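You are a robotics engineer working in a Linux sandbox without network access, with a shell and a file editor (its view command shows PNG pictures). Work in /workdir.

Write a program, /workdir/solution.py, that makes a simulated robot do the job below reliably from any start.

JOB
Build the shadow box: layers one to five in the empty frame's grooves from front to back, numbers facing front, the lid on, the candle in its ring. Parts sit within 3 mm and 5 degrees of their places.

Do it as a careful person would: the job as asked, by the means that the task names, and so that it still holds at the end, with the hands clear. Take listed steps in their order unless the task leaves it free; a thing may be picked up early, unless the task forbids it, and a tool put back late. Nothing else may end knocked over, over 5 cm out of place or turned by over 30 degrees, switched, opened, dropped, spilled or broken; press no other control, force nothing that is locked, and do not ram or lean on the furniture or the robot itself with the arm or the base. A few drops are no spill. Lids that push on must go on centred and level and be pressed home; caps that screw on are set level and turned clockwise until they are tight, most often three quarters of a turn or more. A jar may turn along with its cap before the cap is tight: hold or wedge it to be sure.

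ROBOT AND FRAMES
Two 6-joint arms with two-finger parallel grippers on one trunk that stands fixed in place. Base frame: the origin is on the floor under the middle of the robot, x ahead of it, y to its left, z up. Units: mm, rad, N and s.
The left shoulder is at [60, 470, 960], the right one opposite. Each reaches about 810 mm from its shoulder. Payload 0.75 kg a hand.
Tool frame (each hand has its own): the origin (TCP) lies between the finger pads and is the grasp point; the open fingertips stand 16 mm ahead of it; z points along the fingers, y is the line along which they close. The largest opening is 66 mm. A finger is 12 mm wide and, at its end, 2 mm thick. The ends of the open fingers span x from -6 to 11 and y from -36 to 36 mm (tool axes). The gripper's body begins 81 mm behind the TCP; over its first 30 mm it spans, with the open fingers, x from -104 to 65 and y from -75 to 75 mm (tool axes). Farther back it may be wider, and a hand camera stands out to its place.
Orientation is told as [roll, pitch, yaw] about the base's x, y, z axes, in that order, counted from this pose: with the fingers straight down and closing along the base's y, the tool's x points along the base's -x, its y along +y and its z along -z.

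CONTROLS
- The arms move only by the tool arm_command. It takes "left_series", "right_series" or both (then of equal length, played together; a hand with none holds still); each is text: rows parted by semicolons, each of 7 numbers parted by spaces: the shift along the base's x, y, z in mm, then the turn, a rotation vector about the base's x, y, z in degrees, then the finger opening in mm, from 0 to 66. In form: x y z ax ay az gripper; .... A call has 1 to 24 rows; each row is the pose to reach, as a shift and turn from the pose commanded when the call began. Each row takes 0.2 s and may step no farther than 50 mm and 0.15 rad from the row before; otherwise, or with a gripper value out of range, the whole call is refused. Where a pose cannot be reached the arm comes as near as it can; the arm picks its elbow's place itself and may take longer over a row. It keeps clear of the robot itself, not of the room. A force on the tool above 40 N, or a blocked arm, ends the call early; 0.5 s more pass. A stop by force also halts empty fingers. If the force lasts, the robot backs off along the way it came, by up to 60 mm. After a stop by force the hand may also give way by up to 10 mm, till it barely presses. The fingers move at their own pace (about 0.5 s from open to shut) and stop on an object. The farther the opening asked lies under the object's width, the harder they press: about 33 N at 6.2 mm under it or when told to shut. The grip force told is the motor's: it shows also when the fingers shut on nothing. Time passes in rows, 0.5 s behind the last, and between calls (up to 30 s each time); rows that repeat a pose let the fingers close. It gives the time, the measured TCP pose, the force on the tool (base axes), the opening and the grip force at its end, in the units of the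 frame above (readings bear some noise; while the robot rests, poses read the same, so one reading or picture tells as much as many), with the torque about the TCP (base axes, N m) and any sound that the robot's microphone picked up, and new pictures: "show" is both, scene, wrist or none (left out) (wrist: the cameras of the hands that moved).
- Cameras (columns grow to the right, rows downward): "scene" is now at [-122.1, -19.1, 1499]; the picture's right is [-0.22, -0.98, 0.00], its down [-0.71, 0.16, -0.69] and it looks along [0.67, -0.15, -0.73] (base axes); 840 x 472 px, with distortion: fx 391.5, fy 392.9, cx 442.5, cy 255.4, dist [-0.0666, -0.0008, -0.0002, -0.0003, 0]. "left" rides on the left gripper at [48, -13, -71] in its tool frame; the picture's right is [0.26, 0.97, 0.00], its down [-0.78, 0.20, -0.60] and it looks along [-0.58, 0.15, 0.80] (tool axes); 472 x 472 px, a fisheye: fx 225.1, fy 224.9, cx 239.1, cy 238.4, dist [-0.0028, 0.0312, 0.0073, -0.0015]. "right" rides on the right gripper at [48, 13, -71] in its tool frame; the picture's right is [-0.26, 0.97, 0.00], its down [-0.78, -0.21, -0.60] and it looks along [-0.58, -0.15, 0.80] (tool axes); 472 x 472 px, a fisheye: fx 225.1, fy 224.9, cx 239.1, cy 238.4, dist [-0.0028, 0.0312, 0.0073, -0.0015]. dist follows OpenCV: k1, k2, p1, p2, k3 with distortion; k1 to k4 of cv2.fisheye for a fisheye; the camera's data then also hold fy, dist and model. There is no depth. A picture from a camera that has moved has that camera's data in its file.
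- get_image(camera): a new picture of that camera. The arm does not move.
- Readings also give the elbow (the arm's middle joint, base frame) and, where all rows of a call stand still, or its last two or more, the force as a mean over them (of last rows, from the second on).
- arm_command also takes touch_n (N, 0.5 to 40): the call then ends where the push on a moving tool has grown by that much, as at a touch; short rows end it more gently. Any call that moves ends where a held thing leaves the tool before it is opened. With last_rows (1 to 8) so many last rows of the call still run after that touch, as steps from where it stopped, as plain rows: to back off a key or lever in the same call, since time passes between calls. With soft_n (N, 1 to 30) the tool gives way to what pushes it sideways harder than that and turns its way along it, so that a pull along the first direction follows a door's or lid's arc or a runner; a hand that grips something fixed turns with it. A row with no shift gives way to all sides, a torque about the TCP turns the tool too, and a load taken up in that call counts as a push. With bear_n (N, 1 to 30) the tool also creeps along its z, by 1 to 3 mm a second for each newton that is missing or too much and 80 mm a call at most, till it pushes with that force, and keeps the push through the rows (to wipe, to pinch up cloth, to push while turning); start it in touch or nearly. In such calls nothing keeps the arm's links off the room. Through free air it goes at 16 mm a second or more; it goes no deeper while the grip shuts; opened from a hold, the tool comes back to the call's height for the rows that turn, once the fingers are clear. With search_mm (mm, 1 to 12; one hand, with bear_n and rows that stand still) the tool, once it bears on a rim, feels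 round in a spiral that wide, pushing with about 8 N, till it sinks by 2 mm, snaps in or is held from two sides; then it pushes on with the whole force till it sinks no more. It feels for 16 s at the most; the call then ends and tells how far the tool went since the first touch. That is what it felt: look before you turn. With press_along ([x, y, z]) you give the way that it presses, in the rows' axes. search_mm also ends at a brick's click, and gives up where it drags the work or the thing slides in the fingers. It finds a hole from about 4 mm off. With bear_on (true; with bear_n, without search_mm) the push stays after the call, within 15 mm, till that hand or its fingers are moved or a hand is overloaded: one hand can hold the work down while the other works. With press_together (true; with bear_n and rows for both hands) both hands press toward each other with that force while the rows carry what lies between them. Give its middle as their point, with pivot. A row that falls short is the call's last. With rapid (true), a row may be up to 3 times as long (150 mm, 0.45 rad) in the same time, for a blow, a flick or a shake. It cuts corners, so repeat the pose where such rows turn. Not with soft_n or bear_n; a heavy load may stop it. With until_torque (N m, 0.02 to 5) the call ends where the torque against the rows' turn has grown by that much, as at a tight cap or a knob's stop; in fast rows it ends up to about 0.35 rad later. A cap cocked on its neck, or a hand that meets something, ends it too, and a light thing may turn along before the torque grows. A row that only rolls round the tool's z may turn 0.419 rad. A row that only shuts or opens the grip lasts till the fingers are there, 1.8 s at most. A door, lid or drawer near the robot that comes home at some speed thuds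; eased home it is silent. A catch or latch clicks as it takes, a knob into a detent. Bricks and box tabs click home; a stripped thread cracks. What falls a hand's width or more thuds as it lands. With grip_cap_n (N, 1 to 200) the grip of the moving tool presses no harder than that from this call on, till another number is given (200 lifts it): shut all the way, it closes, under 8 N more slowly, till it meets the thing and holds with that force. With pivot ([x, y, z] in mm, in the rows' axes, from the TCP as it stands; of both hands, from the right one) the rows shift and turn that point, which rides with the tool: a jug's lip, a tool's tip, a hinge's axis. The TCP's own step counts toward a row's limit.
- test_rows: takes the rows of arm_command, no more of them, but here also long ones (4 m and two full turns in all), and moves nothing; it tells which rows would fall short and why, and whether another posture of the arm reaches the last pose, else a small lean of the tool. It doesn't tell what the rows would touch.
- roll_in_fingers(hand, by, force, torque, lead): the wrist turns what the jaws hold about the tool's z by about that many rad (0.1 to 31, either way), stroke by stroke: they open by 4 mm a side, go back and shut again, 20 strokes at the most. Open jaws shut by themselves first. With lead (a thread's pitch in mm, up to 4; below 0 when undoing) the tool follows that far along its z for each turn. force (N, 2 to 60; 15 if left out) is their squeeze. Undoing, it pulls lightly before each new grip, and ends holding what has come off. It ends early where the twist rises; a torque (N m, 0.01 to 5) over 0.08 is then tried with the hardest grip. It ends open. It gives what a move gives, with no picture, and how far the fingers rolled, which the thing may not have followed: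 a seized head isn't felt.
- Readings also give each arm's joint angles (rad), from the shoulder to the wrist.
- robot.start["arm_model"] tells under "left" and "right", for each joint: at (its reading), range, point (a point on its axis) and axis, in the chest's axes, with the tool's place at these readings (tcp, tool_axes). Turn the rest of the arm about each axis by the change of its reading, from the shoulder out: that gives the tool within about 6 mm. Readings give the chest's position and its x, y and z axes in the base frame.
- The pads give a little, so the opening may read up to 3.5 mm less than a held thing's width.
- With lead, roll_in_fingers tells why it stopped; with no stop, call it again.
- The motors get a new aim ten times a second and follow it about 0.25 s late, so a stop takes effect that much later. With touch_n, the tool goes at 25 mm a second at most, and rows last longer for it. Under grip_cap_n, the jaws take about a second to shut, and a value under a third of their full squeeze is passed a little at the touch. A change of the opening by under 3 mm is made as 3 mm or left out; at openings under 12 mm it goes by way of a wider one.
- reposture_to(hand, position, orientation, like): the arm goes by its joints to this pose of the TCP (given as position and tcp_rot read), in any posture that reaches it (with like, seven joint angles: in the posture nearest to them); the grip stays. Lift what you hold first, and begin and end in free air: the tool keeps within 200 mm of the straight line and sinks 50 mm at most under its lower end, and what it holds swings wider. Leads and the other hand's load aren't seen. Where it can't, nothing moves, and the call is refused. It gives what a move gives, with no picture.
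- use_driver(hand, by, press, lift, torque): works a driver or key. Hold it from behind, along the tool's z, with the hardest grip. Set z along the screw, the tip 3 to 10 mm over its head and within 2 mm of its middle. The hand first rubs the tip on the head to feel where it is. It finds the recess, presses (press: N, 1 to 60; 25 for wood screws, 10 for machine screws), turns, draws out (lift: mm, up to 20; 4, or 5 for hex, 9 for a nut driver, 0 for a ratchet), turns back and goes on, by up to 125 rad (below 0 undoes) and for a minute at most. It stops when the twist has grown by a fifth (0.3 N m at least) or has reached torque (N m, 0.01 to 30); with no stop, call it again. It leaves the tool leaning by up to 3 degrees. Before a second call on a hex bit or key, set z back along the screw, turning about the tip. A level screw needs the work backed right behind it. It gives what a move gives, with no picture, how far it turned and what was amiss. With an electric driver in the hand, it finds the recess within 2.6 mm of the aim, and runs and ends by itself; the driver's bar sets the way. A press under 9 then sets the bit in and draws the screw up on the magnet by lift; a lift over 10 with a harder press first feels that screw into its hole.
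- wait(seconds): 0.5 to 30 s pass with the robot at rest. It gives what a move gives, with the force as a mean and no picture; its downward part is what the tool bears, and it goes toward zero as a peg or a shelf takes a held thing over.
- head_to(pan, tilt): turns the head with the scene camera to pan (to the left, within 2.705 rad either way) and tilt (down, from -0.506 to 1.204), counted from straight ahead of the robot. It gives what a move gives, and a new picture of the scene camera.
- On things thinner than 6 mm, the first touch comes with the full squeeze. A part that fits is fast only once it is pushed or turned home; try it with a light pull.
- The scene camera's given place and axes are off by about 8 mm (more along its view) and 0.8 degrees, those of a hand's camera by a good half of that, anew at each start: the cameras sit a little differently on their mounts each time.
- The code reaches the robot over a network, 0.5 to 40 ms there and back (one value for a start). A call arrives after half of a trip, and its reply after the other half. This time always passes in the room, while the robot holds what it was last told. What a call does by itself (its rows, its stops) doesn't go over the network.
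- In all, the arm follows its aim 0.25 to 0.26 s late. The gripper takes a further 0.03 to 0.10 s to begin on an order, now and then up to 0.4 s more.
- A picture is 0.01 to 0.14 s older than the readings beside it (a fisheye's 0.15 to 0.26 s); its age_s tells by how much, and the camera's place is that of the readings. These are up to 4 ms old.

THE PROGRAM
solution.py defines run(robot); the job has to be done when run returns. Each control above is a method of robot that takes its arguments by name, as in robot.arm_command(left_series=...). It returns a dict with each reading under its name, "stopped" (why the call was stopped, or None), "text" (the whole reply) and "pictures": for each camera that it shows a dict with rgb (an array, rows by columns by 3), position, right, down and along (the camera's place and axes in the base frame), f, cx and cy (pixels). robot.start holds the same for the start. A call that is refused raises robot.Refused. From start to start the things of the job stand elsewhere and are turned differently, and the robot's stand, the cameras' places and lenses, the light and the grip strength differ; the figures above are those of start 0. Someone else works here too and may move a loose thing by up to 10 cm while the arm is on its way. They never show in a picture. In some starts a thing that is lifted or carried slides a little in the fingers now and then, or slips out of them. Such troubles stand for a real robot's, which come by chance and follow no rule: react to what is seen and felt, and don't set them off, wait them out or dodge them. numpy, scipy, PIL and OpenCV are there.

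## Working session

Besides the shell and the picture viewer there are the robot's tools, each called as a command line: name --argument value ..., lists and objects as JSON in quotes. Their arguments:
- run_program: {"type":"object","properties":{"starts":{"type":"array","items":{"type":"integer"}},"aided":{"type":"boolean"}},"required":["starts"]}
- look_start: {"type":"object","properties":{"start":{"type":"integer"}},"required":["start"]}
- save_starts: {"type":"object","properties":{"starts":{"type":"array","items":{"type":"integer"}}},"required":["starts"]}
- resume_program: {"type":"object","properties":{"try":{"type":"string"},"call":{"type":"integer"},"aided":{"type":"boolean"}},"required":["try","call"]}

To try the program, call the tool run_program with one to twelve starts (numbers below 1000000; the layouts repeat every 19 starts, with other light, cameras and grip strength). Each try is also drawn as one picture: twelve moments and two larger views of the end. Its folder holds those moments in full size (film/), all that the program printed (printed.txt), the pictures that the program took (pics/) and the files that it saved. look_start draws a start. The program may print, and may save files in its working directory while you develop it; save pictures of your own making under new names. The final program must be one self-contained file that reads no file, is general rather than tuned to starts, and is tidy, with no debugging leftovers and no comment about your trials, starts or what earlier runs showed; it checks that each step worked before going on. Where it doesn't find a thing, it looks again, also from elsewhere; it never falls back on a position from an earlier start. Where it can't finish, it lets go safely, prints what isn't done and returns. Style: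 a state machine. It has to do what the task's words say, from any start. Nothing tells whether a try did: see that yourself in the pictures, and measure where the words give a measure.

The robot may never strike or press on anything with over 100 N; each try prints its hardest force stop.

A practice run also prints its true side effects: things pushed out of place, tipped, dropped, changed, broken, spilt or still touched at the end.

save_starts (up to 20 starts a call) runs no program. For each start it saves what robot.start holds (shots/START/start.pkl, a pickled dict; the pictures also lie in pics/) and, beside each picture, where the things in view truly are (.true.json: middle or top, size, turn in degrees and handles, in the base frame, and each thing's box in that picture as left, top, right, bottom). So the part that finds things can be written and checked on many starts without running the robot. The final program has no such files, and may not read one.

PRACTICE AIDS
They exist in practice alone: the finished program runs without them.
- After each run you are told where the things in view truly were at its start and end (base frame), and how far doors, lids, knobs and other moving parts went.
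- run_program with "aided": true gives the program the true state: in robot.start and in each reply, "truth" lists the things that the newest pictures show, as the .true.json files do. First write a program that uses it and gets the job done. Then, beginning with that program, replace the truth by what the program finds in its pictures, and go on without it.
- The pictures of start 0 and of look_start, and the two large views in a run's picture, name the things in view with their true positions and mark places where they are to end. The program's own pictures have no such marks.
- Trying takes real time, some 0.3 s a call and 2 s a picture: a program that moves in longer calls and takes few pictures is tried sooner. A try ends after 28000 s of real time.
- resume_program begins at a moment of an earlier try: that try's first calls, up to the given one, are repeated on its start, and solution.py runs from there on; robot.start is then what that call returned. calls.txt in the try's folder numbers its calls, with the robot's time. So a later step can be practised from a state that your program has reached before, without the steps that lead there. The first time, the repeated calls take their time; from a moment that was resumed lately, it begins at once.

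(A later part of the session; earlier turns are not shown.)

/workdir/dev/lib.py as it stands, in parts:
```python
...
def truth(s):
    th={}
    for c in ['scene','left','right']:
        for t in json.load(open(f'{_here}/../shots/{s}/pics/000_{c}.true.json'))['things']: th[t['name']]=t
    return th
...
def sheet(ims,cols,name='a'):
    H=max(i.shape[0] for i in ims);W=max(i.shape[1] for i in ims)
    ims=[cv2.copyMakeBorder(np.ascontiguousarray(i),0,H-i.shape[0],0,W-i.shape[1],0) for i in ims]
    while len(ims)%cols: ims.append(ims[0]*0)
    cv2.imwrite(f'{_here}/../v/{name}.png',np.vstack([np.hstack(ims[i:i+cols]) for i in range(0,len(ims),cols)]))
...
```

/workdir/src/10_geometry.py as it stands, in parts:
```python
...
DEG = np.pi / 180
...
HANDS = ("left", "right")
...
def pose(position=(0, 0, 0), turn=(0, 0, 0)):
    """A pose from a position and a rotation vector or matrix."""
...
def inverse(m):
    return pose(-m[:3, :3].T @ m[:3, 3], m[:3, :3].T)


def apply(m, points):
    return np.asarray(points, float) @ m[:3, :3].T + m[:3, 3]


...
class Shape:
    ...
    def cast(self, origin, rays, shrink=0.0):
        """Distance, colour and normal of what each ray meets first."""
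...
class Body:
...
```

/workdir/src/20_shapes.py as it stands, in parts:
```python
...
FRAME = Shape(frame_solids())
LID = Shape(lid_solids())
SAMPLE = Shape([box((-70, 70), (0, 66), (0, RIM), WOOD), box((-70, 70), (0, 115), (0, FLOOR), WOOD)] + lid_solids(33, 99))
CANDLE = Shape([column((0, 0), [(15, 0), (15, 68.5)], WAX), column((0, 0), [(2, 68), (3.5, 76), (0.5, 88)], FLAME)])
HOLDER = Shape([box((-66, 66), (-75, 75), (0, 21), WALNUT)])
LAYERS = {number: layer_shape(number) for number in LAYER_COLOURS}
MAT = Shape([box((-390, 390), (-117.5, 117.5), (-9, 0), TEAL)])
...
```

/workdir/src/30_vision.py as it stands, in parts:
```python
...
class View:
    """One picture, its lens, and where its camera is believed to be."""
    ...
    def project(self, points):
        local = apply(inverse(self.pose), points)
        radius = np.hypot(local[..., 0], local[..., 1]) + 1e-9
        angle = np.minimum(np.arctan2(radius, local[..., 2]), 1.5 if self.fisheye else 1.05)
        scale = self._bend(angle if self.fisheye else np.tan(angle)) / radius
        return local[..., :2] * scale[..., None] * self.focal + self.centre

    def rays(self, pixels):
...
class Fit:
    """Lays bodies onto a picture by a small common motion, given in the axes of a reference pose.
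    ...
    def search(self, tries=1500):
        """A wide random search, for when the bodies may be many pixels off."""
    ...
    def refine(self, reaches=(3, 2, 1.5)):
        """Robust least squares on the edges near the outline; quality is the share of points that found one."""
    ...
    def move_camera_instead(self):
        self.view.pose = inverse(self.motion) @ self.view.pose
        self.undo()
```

run_program --starts '[0,1,2,3,4,5,6,7,8,9]' --aided true

```text
start 0: the program ran to its end; ended at 9 s after 5 calls; force stops 0; side effects: none; picture: runs/007_start0/film.png
truly, at the start (base frame, mm): empty shadow frame middle [440.0, -121.0, 802.0], turned -64.0 degrees; green scene layer middle [451.0, 65.0, 813.0], turned -90.0 degrees; red scene layer middle [511.0, 65.0, 813.0], turned -90.0 degrees; teal scene layer middle [391.0, 65.0, 813.0], turned -90.0 degrees; purple scene layer middle [481.0, 65.0, 813.0], turned -90.0 degrees; blue scene layer middle [415.0, 65.0, 813.0], turned -90.0 degrees; shadow frame lid middle [408.0, -297.0, 775.0], turned -90.0 degrees; battery candle middle [522.0, -295.0, 793.0], turned -176.0 degrees; slotted layer holder middle [448.0, 65.0, 760.0], turned -90.0 degrees; teal project mat middle [448.0, -160.0, 744.0], turned -90.0 degrees; glued sample scene middle [488.0, -472.0, 825.0], turned -90.0 degrees
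truly, at the end (base frame, mm): empty shadow frame middle [440.0, -121.0, 802.0], turned -64.0 degrees; green scene layer middle [451.0, 65.0, 813.0], turned -90.0 degrees; red scene layer middle [511.0, 65.0, 813.0], turned -90.0 degrees; teal scene layer middle [391.0, 65.0, 813.0], turned -90.0 degrees; purple scene layer middle [481.0, 65.0, 813.0], turned -90.0 degrees; blue scene layer middle [415.0, 65.0, 813.0], turned -90.0 degrees; shadow frame lid middle [408.0, -297.0, 775.0], turned -90.0 degrees; battery candle middle [522.0, -295.0, 793.0], turned -176.0 degrees; glued sample scene middle [488.0, -472.0, 825.0], turned -90.0 degrees
None [ 270.7  500.  1046.4]
None [ 270.4 -500.4 1044.4]

start 1: the program ran to its end; ended at 9 s after 5 calls; force stops 0; side effects: none; picture: runs/007_start1/film.png
truly, at the start (base frame, mm): empty shadow frame middle [290.0, -68.0, 802.0], turned -90.0 degrees; green scene layer middle [300.0, 117.0, 813.0], turned -90.0 degrees; red scene layer middle [360.0, 118.0, 813.0], turned -90.0 degrees; teal scene layer middle [240.0, 117.0, 813.0], turned -90.0 degrees; purple scene layer middle [330.0, 117.0, 813.0], turned -90.0 degrees; blue scene layer middle [264.0, 117.0, 813.0], turned -90.0 degrees; shadow frame lid middle [258.0, -245.0, 775.0], turned -90.0 degrees; battery candle middle [344.0, -248.0, 793.0], turned -52.0 degrees; slotted layer holder middle [297.0, 117.0, 760.0], turned -90.0 degrees; card scrap middle [480.0, 150.0, 741.0], turned -170.0 degrees; teal project mat middle [298.0, -108.0, 744.0], turned -90.0 degrees; glued sample scene middle [340.0, -420.0, 825.0], turned -90.0 degrees; rubber stamp middle [490.0, -290.0, 753.0], turned -84.0 degrees; rubber stamp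 middle [550.0, -220.0, 753.0], turned -90.0 degrees; ink cube middle [590.0, 170.0, 755.0], turned -100.0 degrees; card blank middle [520.0, -50.0, 741.0], turned -86.0 degrees
truly, at the end (base frame, mm): empty shadow frame middle [290.0, -68.0, 802.0], turned -90.0 degrees; green scene layer middle [300.0, 117.0, 813.0], turned -90.0 degrees; red scene layer middle [360.0, 118.0, 813.0], turned -90.0 degrees; teal scene layer middle [240.0, 117.0, 813.0], turned -90.0 degrees; purple scene layer middle [330.0, 117.0, 813.0], turned -90.0 degrees; blue scene layer middle [264.0, 117.0, 813.0], turned -90.0 degrees; shadow frame lid middle [258.0, -245.0, 775.0], turned -90.0 degrees; battery candle middle [344.0, -248.0, 793.0], turned -52.0 degrees; glued sample scene middle [340.0, -420.0, 825.0], turned -90.0 degrees; card blank middle [510.0, 470.0, 741.0], turned -88.0 degrees; envelope middle [510.0, -440.0, 741.0], turned -88.0 degrees; powdered card middle [520.0, -620.0, 741.0], turned -92.0 degrees; card scrap middle [520.0, 640.0, 741.0], turned -80.0 degrees; rubber stamp middle [490.0, -290.0, 753.0], turned -84.0 degrees; card blank middle [510.0, 310.0, 741.0], turned -91.0 degrees
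None [ 271.6  496.9 1043.2]
None [ 272.  -498.8 1046.3]

start 2: the program ran to its end; ended at 8 s after 5 calls; force stops 0; side effects: none; picture: runs/007_start2/film.png
truly, at the start (base frame, mm): empty shadow frame middle [296.0, 96.0, 802.0], turned -173.0 degrees; green scene layer middle [301.0, 243.0, 813.0], turned -91.0 degrees; red scene layer middle [361.0, 242.0, 813.0], turned -91.0 degrees; teal scene layer middle [241.0, 244.0, 813.0], turned -91.0 degrees; purple scene layer middle [331.0, 243.0, 813.0], turned -91.0 degrees; blue scene layer middle [266.0, 243.0, 813.0], turned -91.0 degrees; shadow frame lid middle [255.0, -119.0, 775.0], turned -91.0 degrees; battery candle middle [342.0, -112.0, 793.0], turned -163.0 degrees; teal project mat middle [296.0, 18.0, 744.0], turned -91.0 degrees; slotted layer holder middle [298.0, 243.0, 760.0], turned -91.0 degrees; rubber stamp middle [490.0, -140.0, 753.0], turned -84.0 degrees; glued sample scene middle [333.0, -294.0, 825.0], turned -91.0 degrees; card blank middle [520.0, 100.0, 741.0], turned -86.0 degrees; rubber stamp middle [550.0, -70.0, 753.0], turned -90.0 degrees; card blank middle [510.0, 460.0, 741.0], turned -91.0 degrees; card scrap middle [480.0, 300.0, 741.0], turned -170.0 degrees
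truly, at the end (base frame, mm): empty shadow frame middle [296.0, 96.0, 802.0], turned -173.0 degrees; green scene layer middle [301.0, 243.0, 813.0], turned -91.0 degrees; red scene layer middle [361.0, 242.0, 813.0], turned -91.0 degrees; teal scene layer middle [241.0, 244.0, 813.0], turned -91.0 degrees; purple scene layer middle [331.0, 243.0, 813.0], turned -91.0 degrees; blue scene layer middle [266.0, 243.0, 813.0], turned -91.0 degrees; shadow frame lid middle [255.0, -119.0, 775.0], turned -91.0 degrees; battery candle middle [342.0, -112.0, 793.0], turned -163.0 degrees; glued sample scene middle [333.0, -294.0, 825.0], turned -91.0 degrees; slotted layer holder middle [298.0, 243.0, 760.0], turned -91.0 degrees; card blank middle [510.0, 460.0, 741.0], turned -91.0 degrees; powdered card middle [520.0, -470.0, 741.0], turned -92.0 degrees; card blank middle [510.0, 620.0, 741.0], turned -88.0 degrees; card scrap middle [480.0, 300.0, 741.0], turned -170.0 degrees; card base middle [520.0, -640.0, 741.0], turned -87.0 degrees; envelope middle [510.0, -290.0, 741.0], turned -88.0 degrees
None [ 269.5  498.9 1042.6]
None [ 268.2 -497.  1045.5]

start 3: the program ran to its end; ended at 9 s after 5 calls; force stops 0; side effects: none; picture: runs/007_start3/film.png
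truly, at the start (base frame, mm): empty shadow frame middle [318.0, -117.0, 802.0], turned 133.0 degrees; green scene layer middle [351.0, 63.0, 813.0], turned -89.0 degrees; red scene layer middle [411.0, 63.0, 813.0], turned -89.0 degrees; teal scene layer middle [291.0, 62.0, 813.0], turned -89.0 degrees; purple scene layer middle [381.0, 63.0, 813.0], turned -89.0 degrees; blue scene layer middle [316.0, 62.0, 813.0], turned -89.0 degrees; shadow frame lid middle [312.0, -300.0, 775.0], turned -89.0 degrees; battery candle middle [405.0, -298.0, 793.0], turned -179.0 degrees; slotted layer holder middle [348.0, 63.0, 760.0], turned -89.0 degrees; card scrap middle [530.0, 100.0, 741.0], turned -170.0 degrees; teal project mat middle [351.0, -162.0, 744.0], turned -89.0 degrees; card blank middle [570.0, -100.0, 741.0], turned -86.0 degrees; ink cube middle [640.0, 120.0, 755.0], turned -100.0 degrees; card blank middle [560.0, 260.0, 741.0], turned -91.0 degrees; glued sample scene middle [395.0, -474.0, 825.0], turned -89.0 degrees
truly, at the end (base frame, mm): empty shadow frame middle [318.0, -117.0, 802.0], turned 133.0 degrees; green scene layer middle [351.0, 63.0, 813.0], turned -89.0 degrees; red scene layer middle [411.0, 63.0, 813.0], turned -89.0 degrees; teal scene layer middle [291.0, 62.0, 813.0], turned -89.0 degrees; purple scene layer middle [381.0, 63.0, 813.0], turned -89.0 degrees; blue scene layer middle [316.0, 62.0, 813.0], turned -89.0 degrees; shadow frame lid middle [312.0, -300.0, 775.0], turned -89.0 degrees; battery candle middle [405.0, -298.0, 793.0], turned -179.0 degrees; glued sample scene middle [395.0, -474.0, 825.0], turned -89.0 degrees; envelope middle [560.0, -490.0, 741.0], turned -88.0 degrees; rubber stamp middle [540.0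, -340.0, 753.0], turned -84.0 degrees; card blank middle [560.0, 420.0, 741.0], turned -88.0 degrees; card scrap middle [570.0, 590.0, 741.0], turned -80.0 degrees
None [ 272.5  500.6 1045.6]
None [ 267.6 -500.8 1041.8]

start 4: the program ran to its end; ended at 9 s after 5 calls; force stops 0; side effects: none; picture: runs/007_start4/film.png
truly, at the start (base frame, mm): empty shadow frame middle [369.0, 41.0, 802.0], turned 99.0 degrees; green scene layer middle [401.0, 212.0, 813.0], turned -91.0 degrees; red scene layer middle [461.0, 211.0, 813.0], turned -91.0 degrees; teal scene layer middle [341.0, 212.0, 813.0], turned -91.0 degrees; purple scene layer middle [431.0, 211.0, 813.0], turned -91.0 degrees; blue scene layer middle [366.0, 212.0, 813.0], turned -91.0 degrees; shadow frame lid middle [354.0, -150.0, 775.0], turned -91.0 degrees; battery candle middle [455.0, -134.0, 793.0], turned 179.0 degrees; slotted layer holder middle [398.0, 212.0, 760.0], turned -91.0 degrees; teal project mat middle [396.0, -13.0, 744.0], turned -91.0 degrees; glued sample scene middle [433.0, -326.0, 825.0], turned -91.0 degrees; card scrap middle [580.0, 250.0, 741.0], turned -170.0 degrees; rubber stamp middle [590.0, -190.0, 753.0], turned -84.0 degrees; card blank middle [620.0, 50.0, 741.0], turned -86.0 degrees
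truly, at the end (base frame, mm): empty shadow frame middle [369.0, 41.0, 802.0], turned 99.0 degrees; green scene layer middle [401.0, 212.0, 813.0], turned -91.0 degrees; red scene layer middle [461.0, 211.0, 813.0], turned -91.0 degrees; teal scene layer middle [341.0, 212.0, 813.0], turned -91.0 degrees; purple scene layer middle [431.0, 211.0, 813.0], turned -91.0 degrees; blue scene layer middle [366.0, 212.0, 813.0], turned -91.0 degrees; shadow frame lid middle [354.0, -150.0, 775.0], turned -91.0 degrees; battery candle middle [455.0, -134.0, 793.0], turned 179.0 degrees; glued sample scene middle [433.0, -326.0, 825.0], turned -91.0 degrees; slotted layer holder middle [398.0, 212.0, 760.0], turned -91.0 degrees
None [ 271.1  499.4 1045.2]
None [ 269.3 -499.8 1047.1]

start 5: the program ran to its end; ended at 9 s after 5 calls; force stops 0; side effects: none; picture: runs/007_start5/film.png
truly, at the start (base frame, mm): empty shadow frame middle [342.0, 28.0, 802.0], turned 164.0 degrees; green scene layer middle [351.0, 215.0, 813.0], turned -90.0 degrees; red scene layer middle [411.0, 215.0, 813.0], turned -90.0 degrees; teal scene layer middle [291.0, 215.0, 813.0], turned -90.0 degrees; purple scene layer middle [381.0, 215.0, 813.0], turned -90.0 degrees; blue scene layer middle [315.0, 215.0, 813.0], turned -90.0 degrees; shadow frame lid middle [308.0, -147.0, 775.0], turned -90.0 degrees; battery candle middle [421.0, -131.0, 793.0], turned 1.0 degrees; slotted layer holder middle [348.0, 215.0, 760.0], turned -90.0 degrees; teal project mat middle [348.0, -10.0, 744.0], turned -90.0 degrees; card scrap middle [530.0, 250.0, 741.0], turned -170.0 degrees; glued sample scene middle [388.0, -322.0, 825.0], turned -90.0 degrees; rubber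 stamp middle [540.0, -190.0, 753.0], turned -84.0 degrees; card blank middle [560.0, 410.0, 741.0], turned -91.0 degrees; ink cube middle [640.0, 270.0, 755.0], turned -100.0 degrees; rubber stamp middle [600.0, -120.0, 753.0], turned -90.0 degrees
truly, at the end (base frame, mm): empty shadow frame middle [342.0, 28.0, 802.0], turned 164.0 degrees; green scene layer middle [351.0, 215.0, 813.0], turned -90.0 degrees; red scene layer middle [411.0, 215.0, 813.0], turned -90.0 degrees; teal scene layer middle [291.0, 215.0, 813.0], turned -90.0 degrees; purple scene layer middle [381.0, 215.0, 813.0], turned -90.0 degrees; blue scene layer middle [315.0, 215.0, 813.0], turned -90.0 degrees; shadow frame lid middle [308.0, -147.0, 775.0], turned -90.0 degrees; battery candle middle [421.0, -131.0, 793.0], turned 1.0 degrees; glued sample scene middle [388.0, -322.0, 825.0], turned -90.0 degrees; slotted layer holder middle [348.0, 215.0, 760.0], turned -90.0 degrees; card blank middle [560.0, 570.0, 741.0], turned -88.0 degrees; powdered card middle [570.0, -520.0, 741.0], turned -92.0 degrees; card blank middle [560.0, 410.0, 741.0], turned -91.0 degrees; envelope middle [560.0, -340.0, 741.0], turned -88.0 degrees
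None [ 272.   499.5 1043.5]
None [ 270.5 -499.6 1045.7]

start 6: the program ran to its end; ended at 7 s after 5 calls; force stops 0; side effects: none; picture: runs/007_start6/film.png
truly, at the start (base frame, mm): empty shadow frame middle [336.0, -134.0, 802.0], turned -89.0 degrees; green scene layer middle [344.0, 51.0, 813.0], turned -89.0 degrees; red scene layer middle [404.0, 52.0, 813.0], turned -89.0 degrees; teal scene layer middle [283.0, 50.0, 813.0], turned -89.0 degrees; purple scene layer middle [373.0, 52.0, 813.0], turned -89.0 degrees; blue scene layer middle [308.0, 51.0, 813.0], turned -89.0 degrees; shadow frame lid middle [307.0, -311.0, 775.0], turned -89.0 degrees; battery candle middle [406.0, -293.0, 793.0], turned -179.0 degrees; slotted layer holder middle [341.0, 51.0, 760.0], turned -89.0 degrees; glued sample scene middle [390.0, -485.0, 825.0], turned -89.0 degrees; teal project mat middle [344.0, -174.0, 744.0], turned -89.0 degrees; card scrap middle [530.0, 100.0, 741.0], turned -170.0 degrees; rubber stamp middle [540.0, -340.0, 753.0], turned -84.0 degrees; card blank middle [570.0, -100.0, 741.0], turned -86.0 degrees; envelope middle [560.0, -490.0, 741.0], turned -88.0 degrees; ink cube middle [640.0, 120.0, 755.0], turned -100.0 degrees
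truly, at the end (base frame, mm): empty shadow frame middle [336.0, -134.0, 802.0], turned -89.0 degrees; green scene layer middle [344.0, 51.0, 813.0], turned -89.0 degrees; red scene layer middle [404.0, 52.0, 813.0], turned -89.0 degrees; teal scene layer middle [283.0, 50.0, 813.0], turned -89.0 degrees; purple scene layer middle [373.0, 52.0, 813.0], turned -89.0 degrees; blue scene layer middle [308.0, 51.0, 813.0], turned -89.0 degrees; shadow frame lid middle [307.0, -311.0, 775.0], turned -89.0 degrees; battery candle middle [406.0, -293.0, 793.0], turned -179.0 degrees; glued sample scene middle [390.0, -485.0, 825.0], turned -89.0 degrees; envelope middle [560.0, -490.0, 741.0], turned -88.0 degrees; rubber stamp middle [540.0, -340.0, 753.0], turned -84.0 degrees; card blank middle [560.0, 420.0, 741.0], turned -88.0 degrees; card scrap middle [570.0, 590.0, 741.0], turned -80.0 degrees; teal project mat middle [344.0, -174.0, 744.0], turned -89.0 degrees
None [ 271.5  499.9 1047.3]
None [ 269.8 -497.8 1043.6]

start 7: the program ran to its end; ended at 9 s after 5 calls; force stops 0; side effects: none; picture: runs/007_start7/film.png
truly, at the start (base frame, mm): empty shadow frame middle [388.0, -111.0, 802.0], turned -90.0 degrees; green scene layer middle [398.0, 74.0, 813.0], turned -90.0 degrees; red scene layer middle [458.0, 75.0, 813.0], turned -90.0 degrees; teal scene layer middle [338.0, 74.0, 813.0], turned -90.0 degrees; purple scene layer middle [428.0, 75.0, 813.0], turned -90.0 degrees; blue scene layer middle [363.0, 74.0, 813.0], turned -90.0 degrees; shadow frame lid middle [356.0, -288.0, 775.0], turned -90.0 degrees; battery candle middle [456.0, -270.0, 793.0], turned -180.0 degrees; slotted layer holder middle [395.0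, 74.0, 760.0], turned -90.0 degrees; teal project mat middle [396.0, -151.0, 744.0], turned -90.0 degrees; glued sample scene middle [437.0, -462.0, 825.0], turned -90.0 degrees; card scrap middle [580.0, 100.0, 741.0], turned -170.0 degrees; rubber stamp middle [590.0, -340.0, 753.0], turned -84.0 degrees; card blank middle [610.0, 260.0, 741.0], turned -91.0 degrees; card blank middle [620.0, -100.0, 741.0], turned -86.0 degrees; ink cube middle [690.0, 120.0, 755.0], turned -100.0 degrees
truly, at the end (base frame, mm): empty shadow frame middle [388.0, -111.0, 802.0], turned -90.0 degrees; green scene layer middle [398.0, 74.0, 813.0], turned -90.0 degrees; red scene layer middle [458.0, 75.0, 813.0], turned -90.0 degrees; teal scene layer middle [338.0, 74.0, 813.0], turned -90.0 degrees; purple scene layer middle [428.0, 75.0, 813.0], turned -90.0 degrees; blue scene layer middle [363.0, 74.0, 813.0], turned -90.0 degrees; shadow frame lid middle [356.0, -288.0, 775.0], turned -90.0 degrees; battery candle middle [456.0, -270.0, 793.0], turned -180.0 degrees; glued sample scene middle [437.0, -462.0, 825.0], turned -90.0 degrees
None [ 270.4  500.  1045.4]
None [ 270.3 -498.8 1043.2]

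start 8: the program ran to its end; ended at 9 s after 5 calls; force stops 0; side effects: none; picture: runs/007_start8/film.png
truly, at the start (base frame, mm): empty shadow frame middle [293.0, 65.0, 802.0], turned -89.0 degrees; green scene layer middle [302.0, 250.0, 813.0], turned -89.0 degrees; red scene layer middle [362.0, 251.0, 813.0], turned -89.0 degrees; teal scene layer middle [241.0, 250.0, 813.0], turned -89.0 degrees; purple scene layer middle [331.0, 251.0, 813.0], turned -89.0 degrees; blue scene layer middle [266.0, 250.0, 813.0], turned -89.0 degrees; shadow frame lid middle [262.0, -112.0, 775.0], turned -89.0 degrees; battery candle middle [362.0, -94.0, 793.0], turned -179.0 degrees; teal project mat middle [301.0, 25.0, 744.0], turned -89.0 degrees; card blank middle [520.0, 50.0, 741.0], turned -86.0 degrees; card blank middle [510.0, 410.0, 741.0], turned -91.0 degrees; glued sample scene middle [344.0, -286.0, 825.0], turned -89.0 degrees; rubber stamp middle [490.0, -190.0, 753.0], turned -84.0 degrees; rubber stamp middle [550.0, -120.0, 753.0], turned -90.0 degrees; card scrap middle [480.0, 250.0, 741.0], turned -170.0 degrees; slotted layer holder middle [299.0, 250.0, 760.0], turned -89.0 degrees
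truly, at the end (base frame, mm): empty shadow frame middle [293.0, 65.0, 802.0], turned -89.0 degrees; green scene layer middle [302.0, 250.0, 813.0], turned -89.0 degrees; red scene layer middle [362.0, 251.0, 813.0], turned -89.0 degrees; teal scene layer middle [241.0, 250.0, 813.0], turned -89.0 degrees; purple scene layer middle [331.0, 251.0, 813.0], turned -89.0 degrees; blue scene layer middle [266.0, 250.0, 813.0], turned -89.0 degrees; shadow frame lid middle [262.0, -112.0, 775.0], turned -89.0 degrees; battery candle middle [362.0, -94.0, 793.0], turned -179.0 degrees; glued sample scene middle [344.0, -286.0, 825.0], turned -89.0 degrees; slotted layer holder middle [299.0, 250.0, 760.0], turned -89.0 degrees; card blank middle [510.0, 570.0, 741.0], turned -88.0 degrees; powdered card middle [520.0, -520.0, 741.0], turned -92.0 degrees; card blank middle [510.0, 410.0, 741.0], turned -91.0 degrees; envelope middle [510.0, -340.0, 741.0], turned -88.0 degrees; card base middle [520.0, -690.0, 741.0], turned -87.0 degrees; card scrap middle [480.0, 250.0, 741.0], turned -170.0 degrees
None [ 271.9  499.5 1043.8]
None [ 271.2 -499.6 1047.5]

start 9: the program ran to its end; ended at 8 s after 5 calls; force stops 0; side effects: none; picture: runs/007_start9/film.png
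truly, at the start (base frame, mm): empty shadow frame middle [292.0, 136.0, 802.0], turned -90.0 degrees; green scene layer middle [301.0, 322.0, 813.0], turned -90.0 degrees; red scene layer middle [361.0, 322.0, 813.0], turned -90.0 degrees; teal scene layer middle [241.0, 321.0, 813.0], turned -90.0 degrees; purple scene layer middle [331.0, 322.0, 813.0], turned -90.0 degrees; blue scene layer middle [265.0, 321.0, 813.0], turned -90.0 degrees; shadow frame lid middle [261.0, -41.0, 775.0], turned -90.0 degrees; battery candle middle [361.0, -23.0, 793.0], turned -180.0 degrees; teal project mat middle [300.0, 97.0, 744.0], turned -90.0 degrees; slotted layer holder middle [298.0, 322.0, 760.0], turned -90.0 degrees; glued sample scene middle [343.0, -215.0, 825.0], turned -90.0 degrees; card scrap middle [480.0, 300.0, 741.0], turned -170.0 degrees; card blank middle [510.0, 460.0, 741.0], turned -91.0 degrees; card blank middle [520.0, 100.0, 741.0], turned -86.0 degrees; rubber stamp middle [490.0, -140.0, 753.0], turned -84.0 degrees; rubber stamp middle [550.0, -70.0, 753.0], turned -90.0 degrees
truly, at the end (base frame, mm): empty shadow frame middle [292.0, 136.0, 802.0], turned -90.0 degrees; green scene layer middle [301.0, 322.0, 813.0], turned -90.0 degrees; red scene layer middle [361.0, 322.0, 813.0], turned -90.0 degrees; teal scene layer middle [241.0, 321.0, 813.0], turned -90.0 degrees; purple scene layer middle [331.0, 322.0, 813.0], turned -90.0 degrees; blue scene layer middle [265.0, 321.0, 813.0], turned -90.0 degrees; shadow frame lid middle [261.0, -41.0, 775.0], turned -90.0 degrees; battery candle middle [361.0, -23.0, 793.0], turned -180.0 degrees; slotted layer holder middle [298.0, 322.0, 760.0], turned -90.0 degrees; glued sample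 scene middle [343.0, -215.0, 825.0], turned -90.0 degrees; card blank middle [510.0, 460.0, 741.0], turned -91.0 degrees; powdered card middle [520.0, -470.0, 741.0], turned -92.0 degrees; card blank middle [510.0, 620.0, 741.0], turned -88.0 degrees; card scrap middle [480.0, 300.0, 741.0], turned -170.0 degrees; card base middle [520.0, -640.0, 741.0], turned -87.0 degrees; envelope middle [510.0, -290.0, 741.0], turned -88.0 degrees
None [ 272.4  498.  1040.7]
None [ 267.1 -499.  1046.9]
```

```bash
cd /workdir && cat >> dev/lib.py <<'EOF'
def rec(run): return pickle.load(open(_here+'/../runs/'+run+'/rec.pkl','rb'))
def recpics(run,cam): return [r['pictures'][cam] for n,k,r in rec(run) if not isinstance(r,str) and cam in (r.get('pictures') or {})]
def bgr(v): return np.clip(v.rgb,0,255).astype(np.uint8)[...,::-1].copy()
np.set_printoptions(suppress=True,precision=2,linewidth=160)
EOF
cd dev && python -c "
from lib import *
ims=[]
for s in (0,2,3,4,6,9):
    v=View(recpics('007_start%d'%s,'scene')[1]); t=truth(s); c=v.project(np.array(t['teal project mat']['centre'])).astype(int)
    ims.append(cv2.resize(bgr(v)[c[1]-110:c[1]+70,c[0]-220:c[0]+220],None,fx=2.2,fy=2.2,interpolation=cv2.INTER_CUBIC))
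sheet(ims,2)
sheet([bgr(View(recpics('007_start%d'%s,h)[1]))[100:330] for s in (0,2,6,9) for h in HANDS],4,'b')
"
```

```text
(no output)
```

View /workdir/v/a.png

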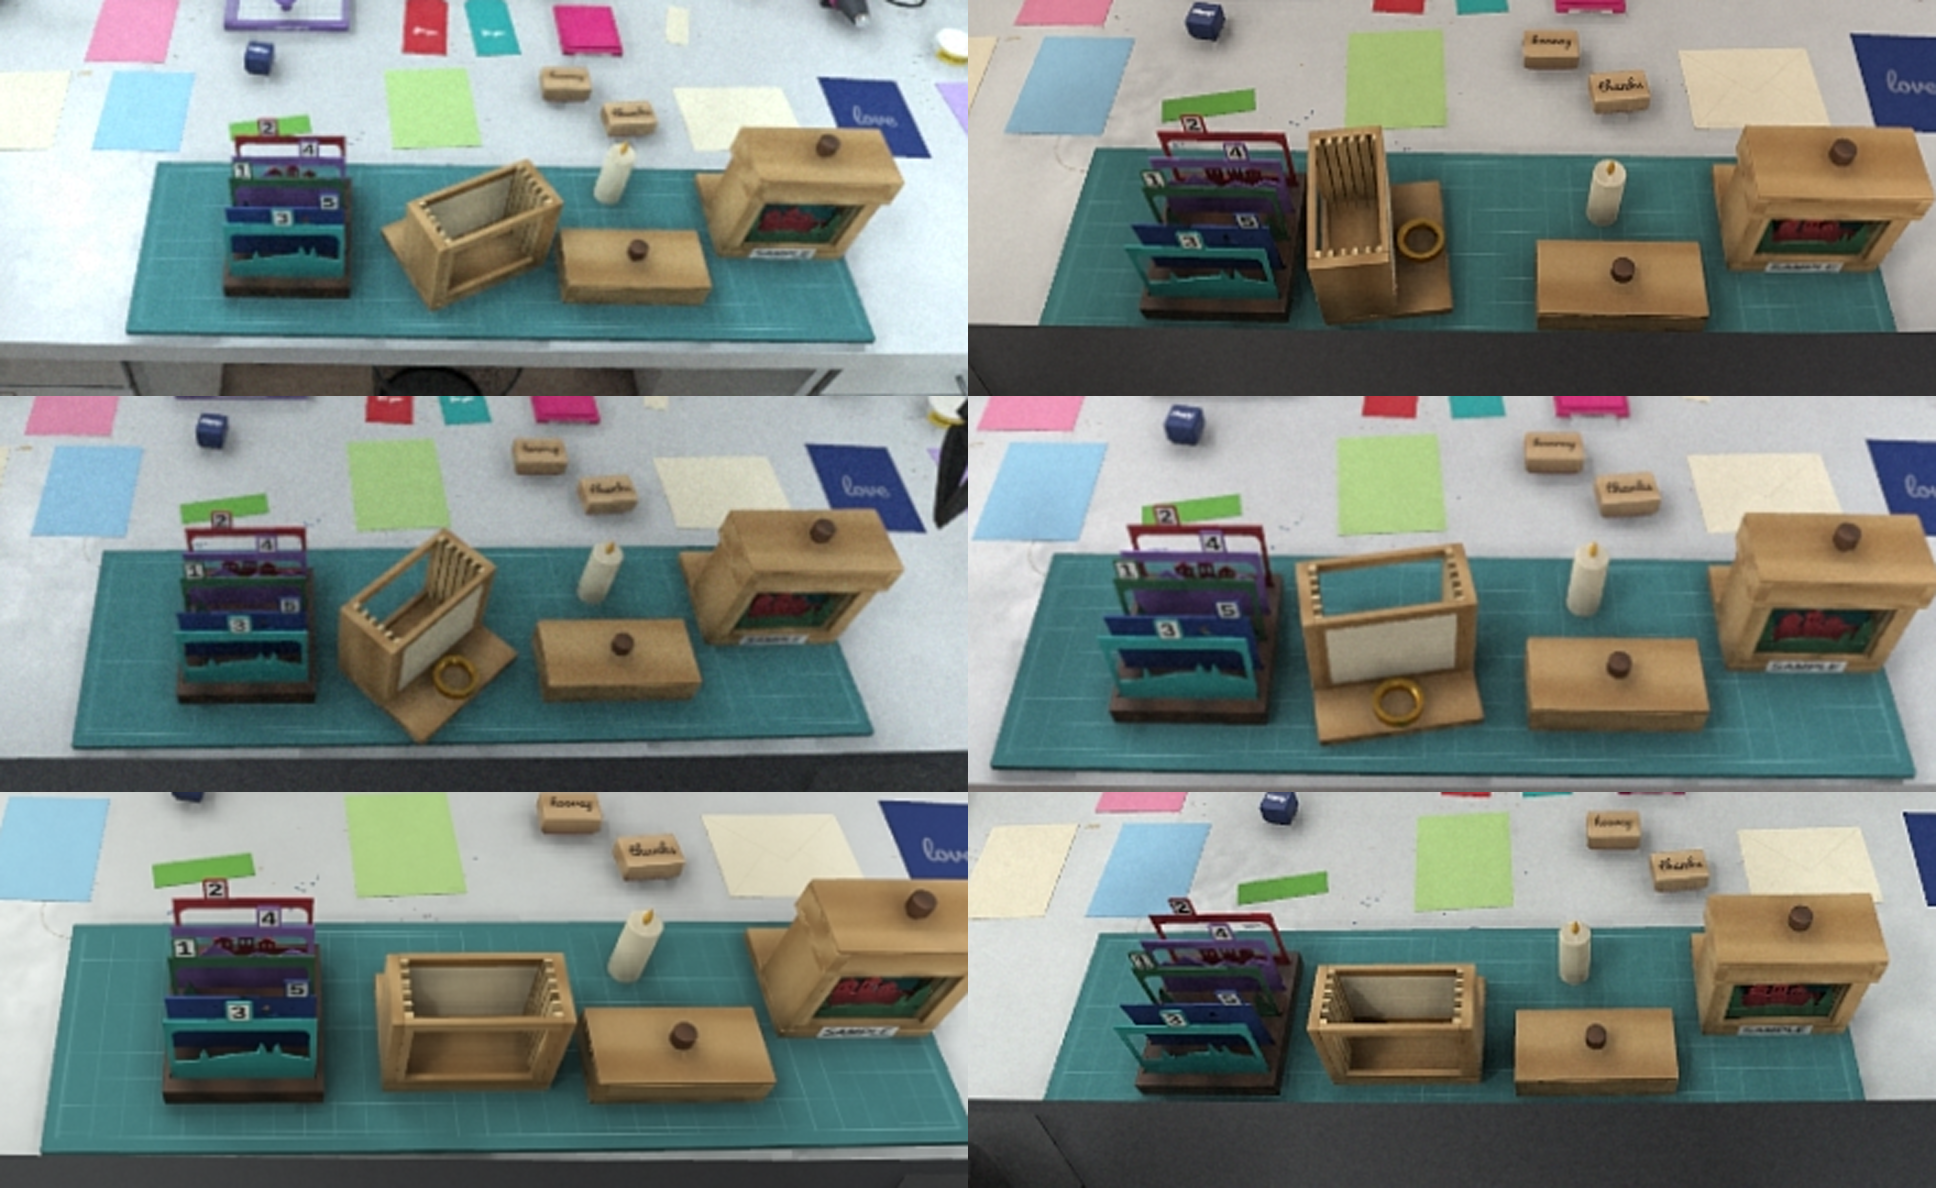

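View /workdir/v/b.png

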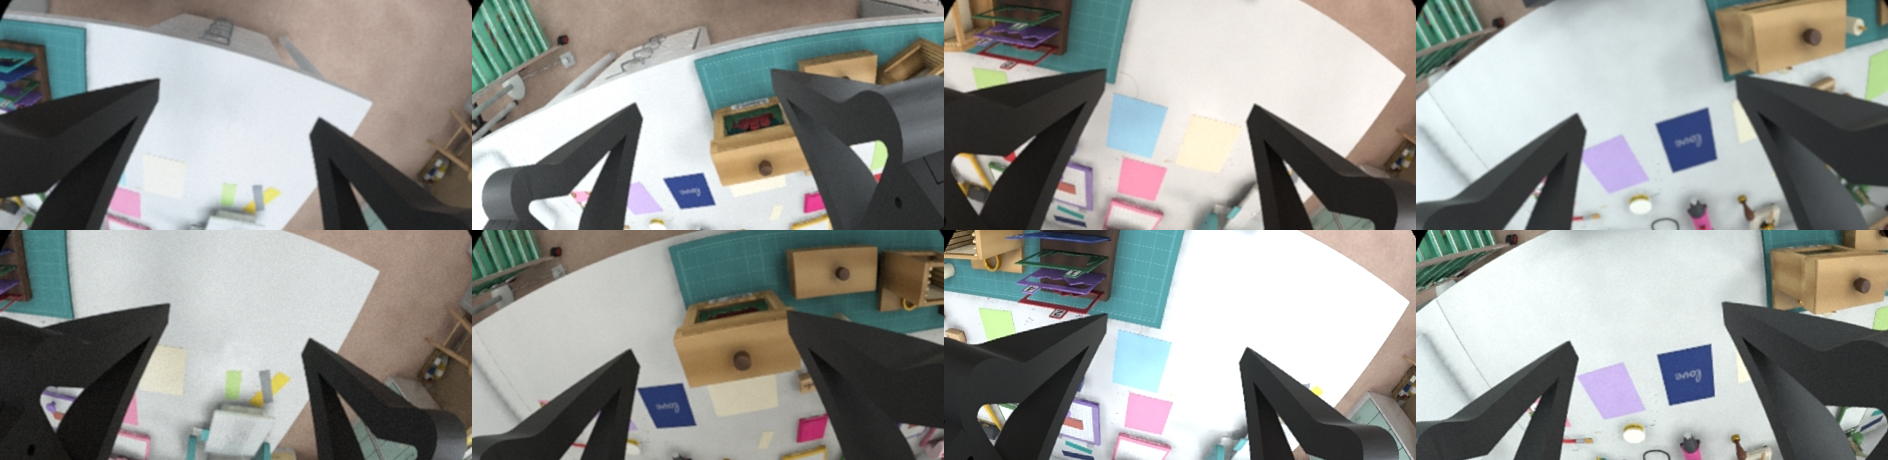

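```bash
cd /workdir/dev && cat > t11.py <<'EOF'
from lib import *
def truebodies(s):
    t=truth(s)
    def P(n,y=0): return pose([*t[n]['centre'][:2],749],[0,0,t[n]['yaw']*DEG])@pose([0,y,0])
    B=dict(frame=Body(FRAME,P('empty shadow frame',-57.5)),lid=Body(LID,P('shadow frame lid')),candle=Body(CANDLE,P('battery candle')),holder=Body(HOLDER,P('slotted layer holder')),sample=Body(SAMPLE,P('glued sample scene',-55.5)),mat=Body(MAT,P('teal project mat')))
    for j,k in enumerate((3,5,1,4,2)): B[k]=Body(LAYERS[k],B['holder'].pose@pose([0,(j-2)*30,8],[(3 if k==5 else -3)*DEG,0,0]))
    return B
if __name__=='__main__':
  out={}
  for s in range(10):
    v=View(recpics('007_start%d'%s,'scene')[1]); B=truebodies(s); sc=list(B.values())
    f=Fit(v,sc,sc,v.pose,(.014,.014,.014,8,8,8)).search().refine(); q=f.quality; f.move_camera_instead()
    px=np.stack(np.meshgrid(np.arange(840),np.arange(150,400)),-1).reshape(-1,2)[::3]
    d,c,i=cast(sc,v.pose[:3,3],v.rays(px)); rgb=v.rgb[px[:,1],px[:,0]]; P=v.pose[:3,3]+v.rays(px)*np.minimum(d,9999)[:,None]
    line='%d q%.2f '%(s,q)
    for n,name in enumerate(B):
        m=i==n
        if isinstance(name,int):
            L=apply(inverse(B[name].pose),P); m&=(L[:,2]>82)&(L[:,2]<88)
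        if name in('sample',):continue
        line+=' %s %s'%(name,','.join('%d'%x for x in np.median(rgb[m],0)))
    print(line,'table',np.percentile(v.rgb[100:330].reshape(-1,3),75,axis=0))
    # platform edge
    col=v.rgb[:,400:440].mean((1,2)); r=max(k for k in range(280,470) if col[k]>85 and col[k+3]<75) if s in(1,2,8,9) else None
    if r: print('   ray',v.pose[:3,3],v.rays([420,r+1.5]), [(z,round((v.pose[0,3]+v.rays([420,r+1.5])[0]*(z-v.pose[2,3])/v.rays([420,r+1.5])[2]))) for z in (760,800,840)])
  ims=[]
  for s in (2,6): 
    v=View(recpics('007_start%d'%s,'scene')[1]); ims.append(bgr(v))
  sheet(ims,2)
EOF
python t11.py
```

```text
0 q0.90  frame 121,105,74 lid 157,132,90 candle 177,184,161 holder 46,54,50 mat 70,127,132 3 44,122,124 5 25,43,79 1 35,66,53 4 75,67,110 2 91,40,48 table [212. 228. 232.]
1 q0.66  frame 100,80,55 lid 142,111,74 candle 157,148,123 holder 46,44,39 mat 55,80,80 3 38,99,98 5 23,35,64 1 31,55,42 4 66,53,92 2 88,31,36 table [199. 199. 199.]Traceback (most recent call last):
  File "/workdir/dev/t11.py", line 24, in <module>
    col=v.rgb[:,400:440].mean((1,2)); r=max(k for k in range(280,470) if col[k]>85 and col[k+3]<75) if s in(1,2,8,9) else None
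                                        ~~~^^^^^^^^^^^^^^^^^^^^^^^^^^^^^^^^^^^^^^^^^^^^^^^^^^^^^^^^
ValueError: max() iterable argument is empty
```

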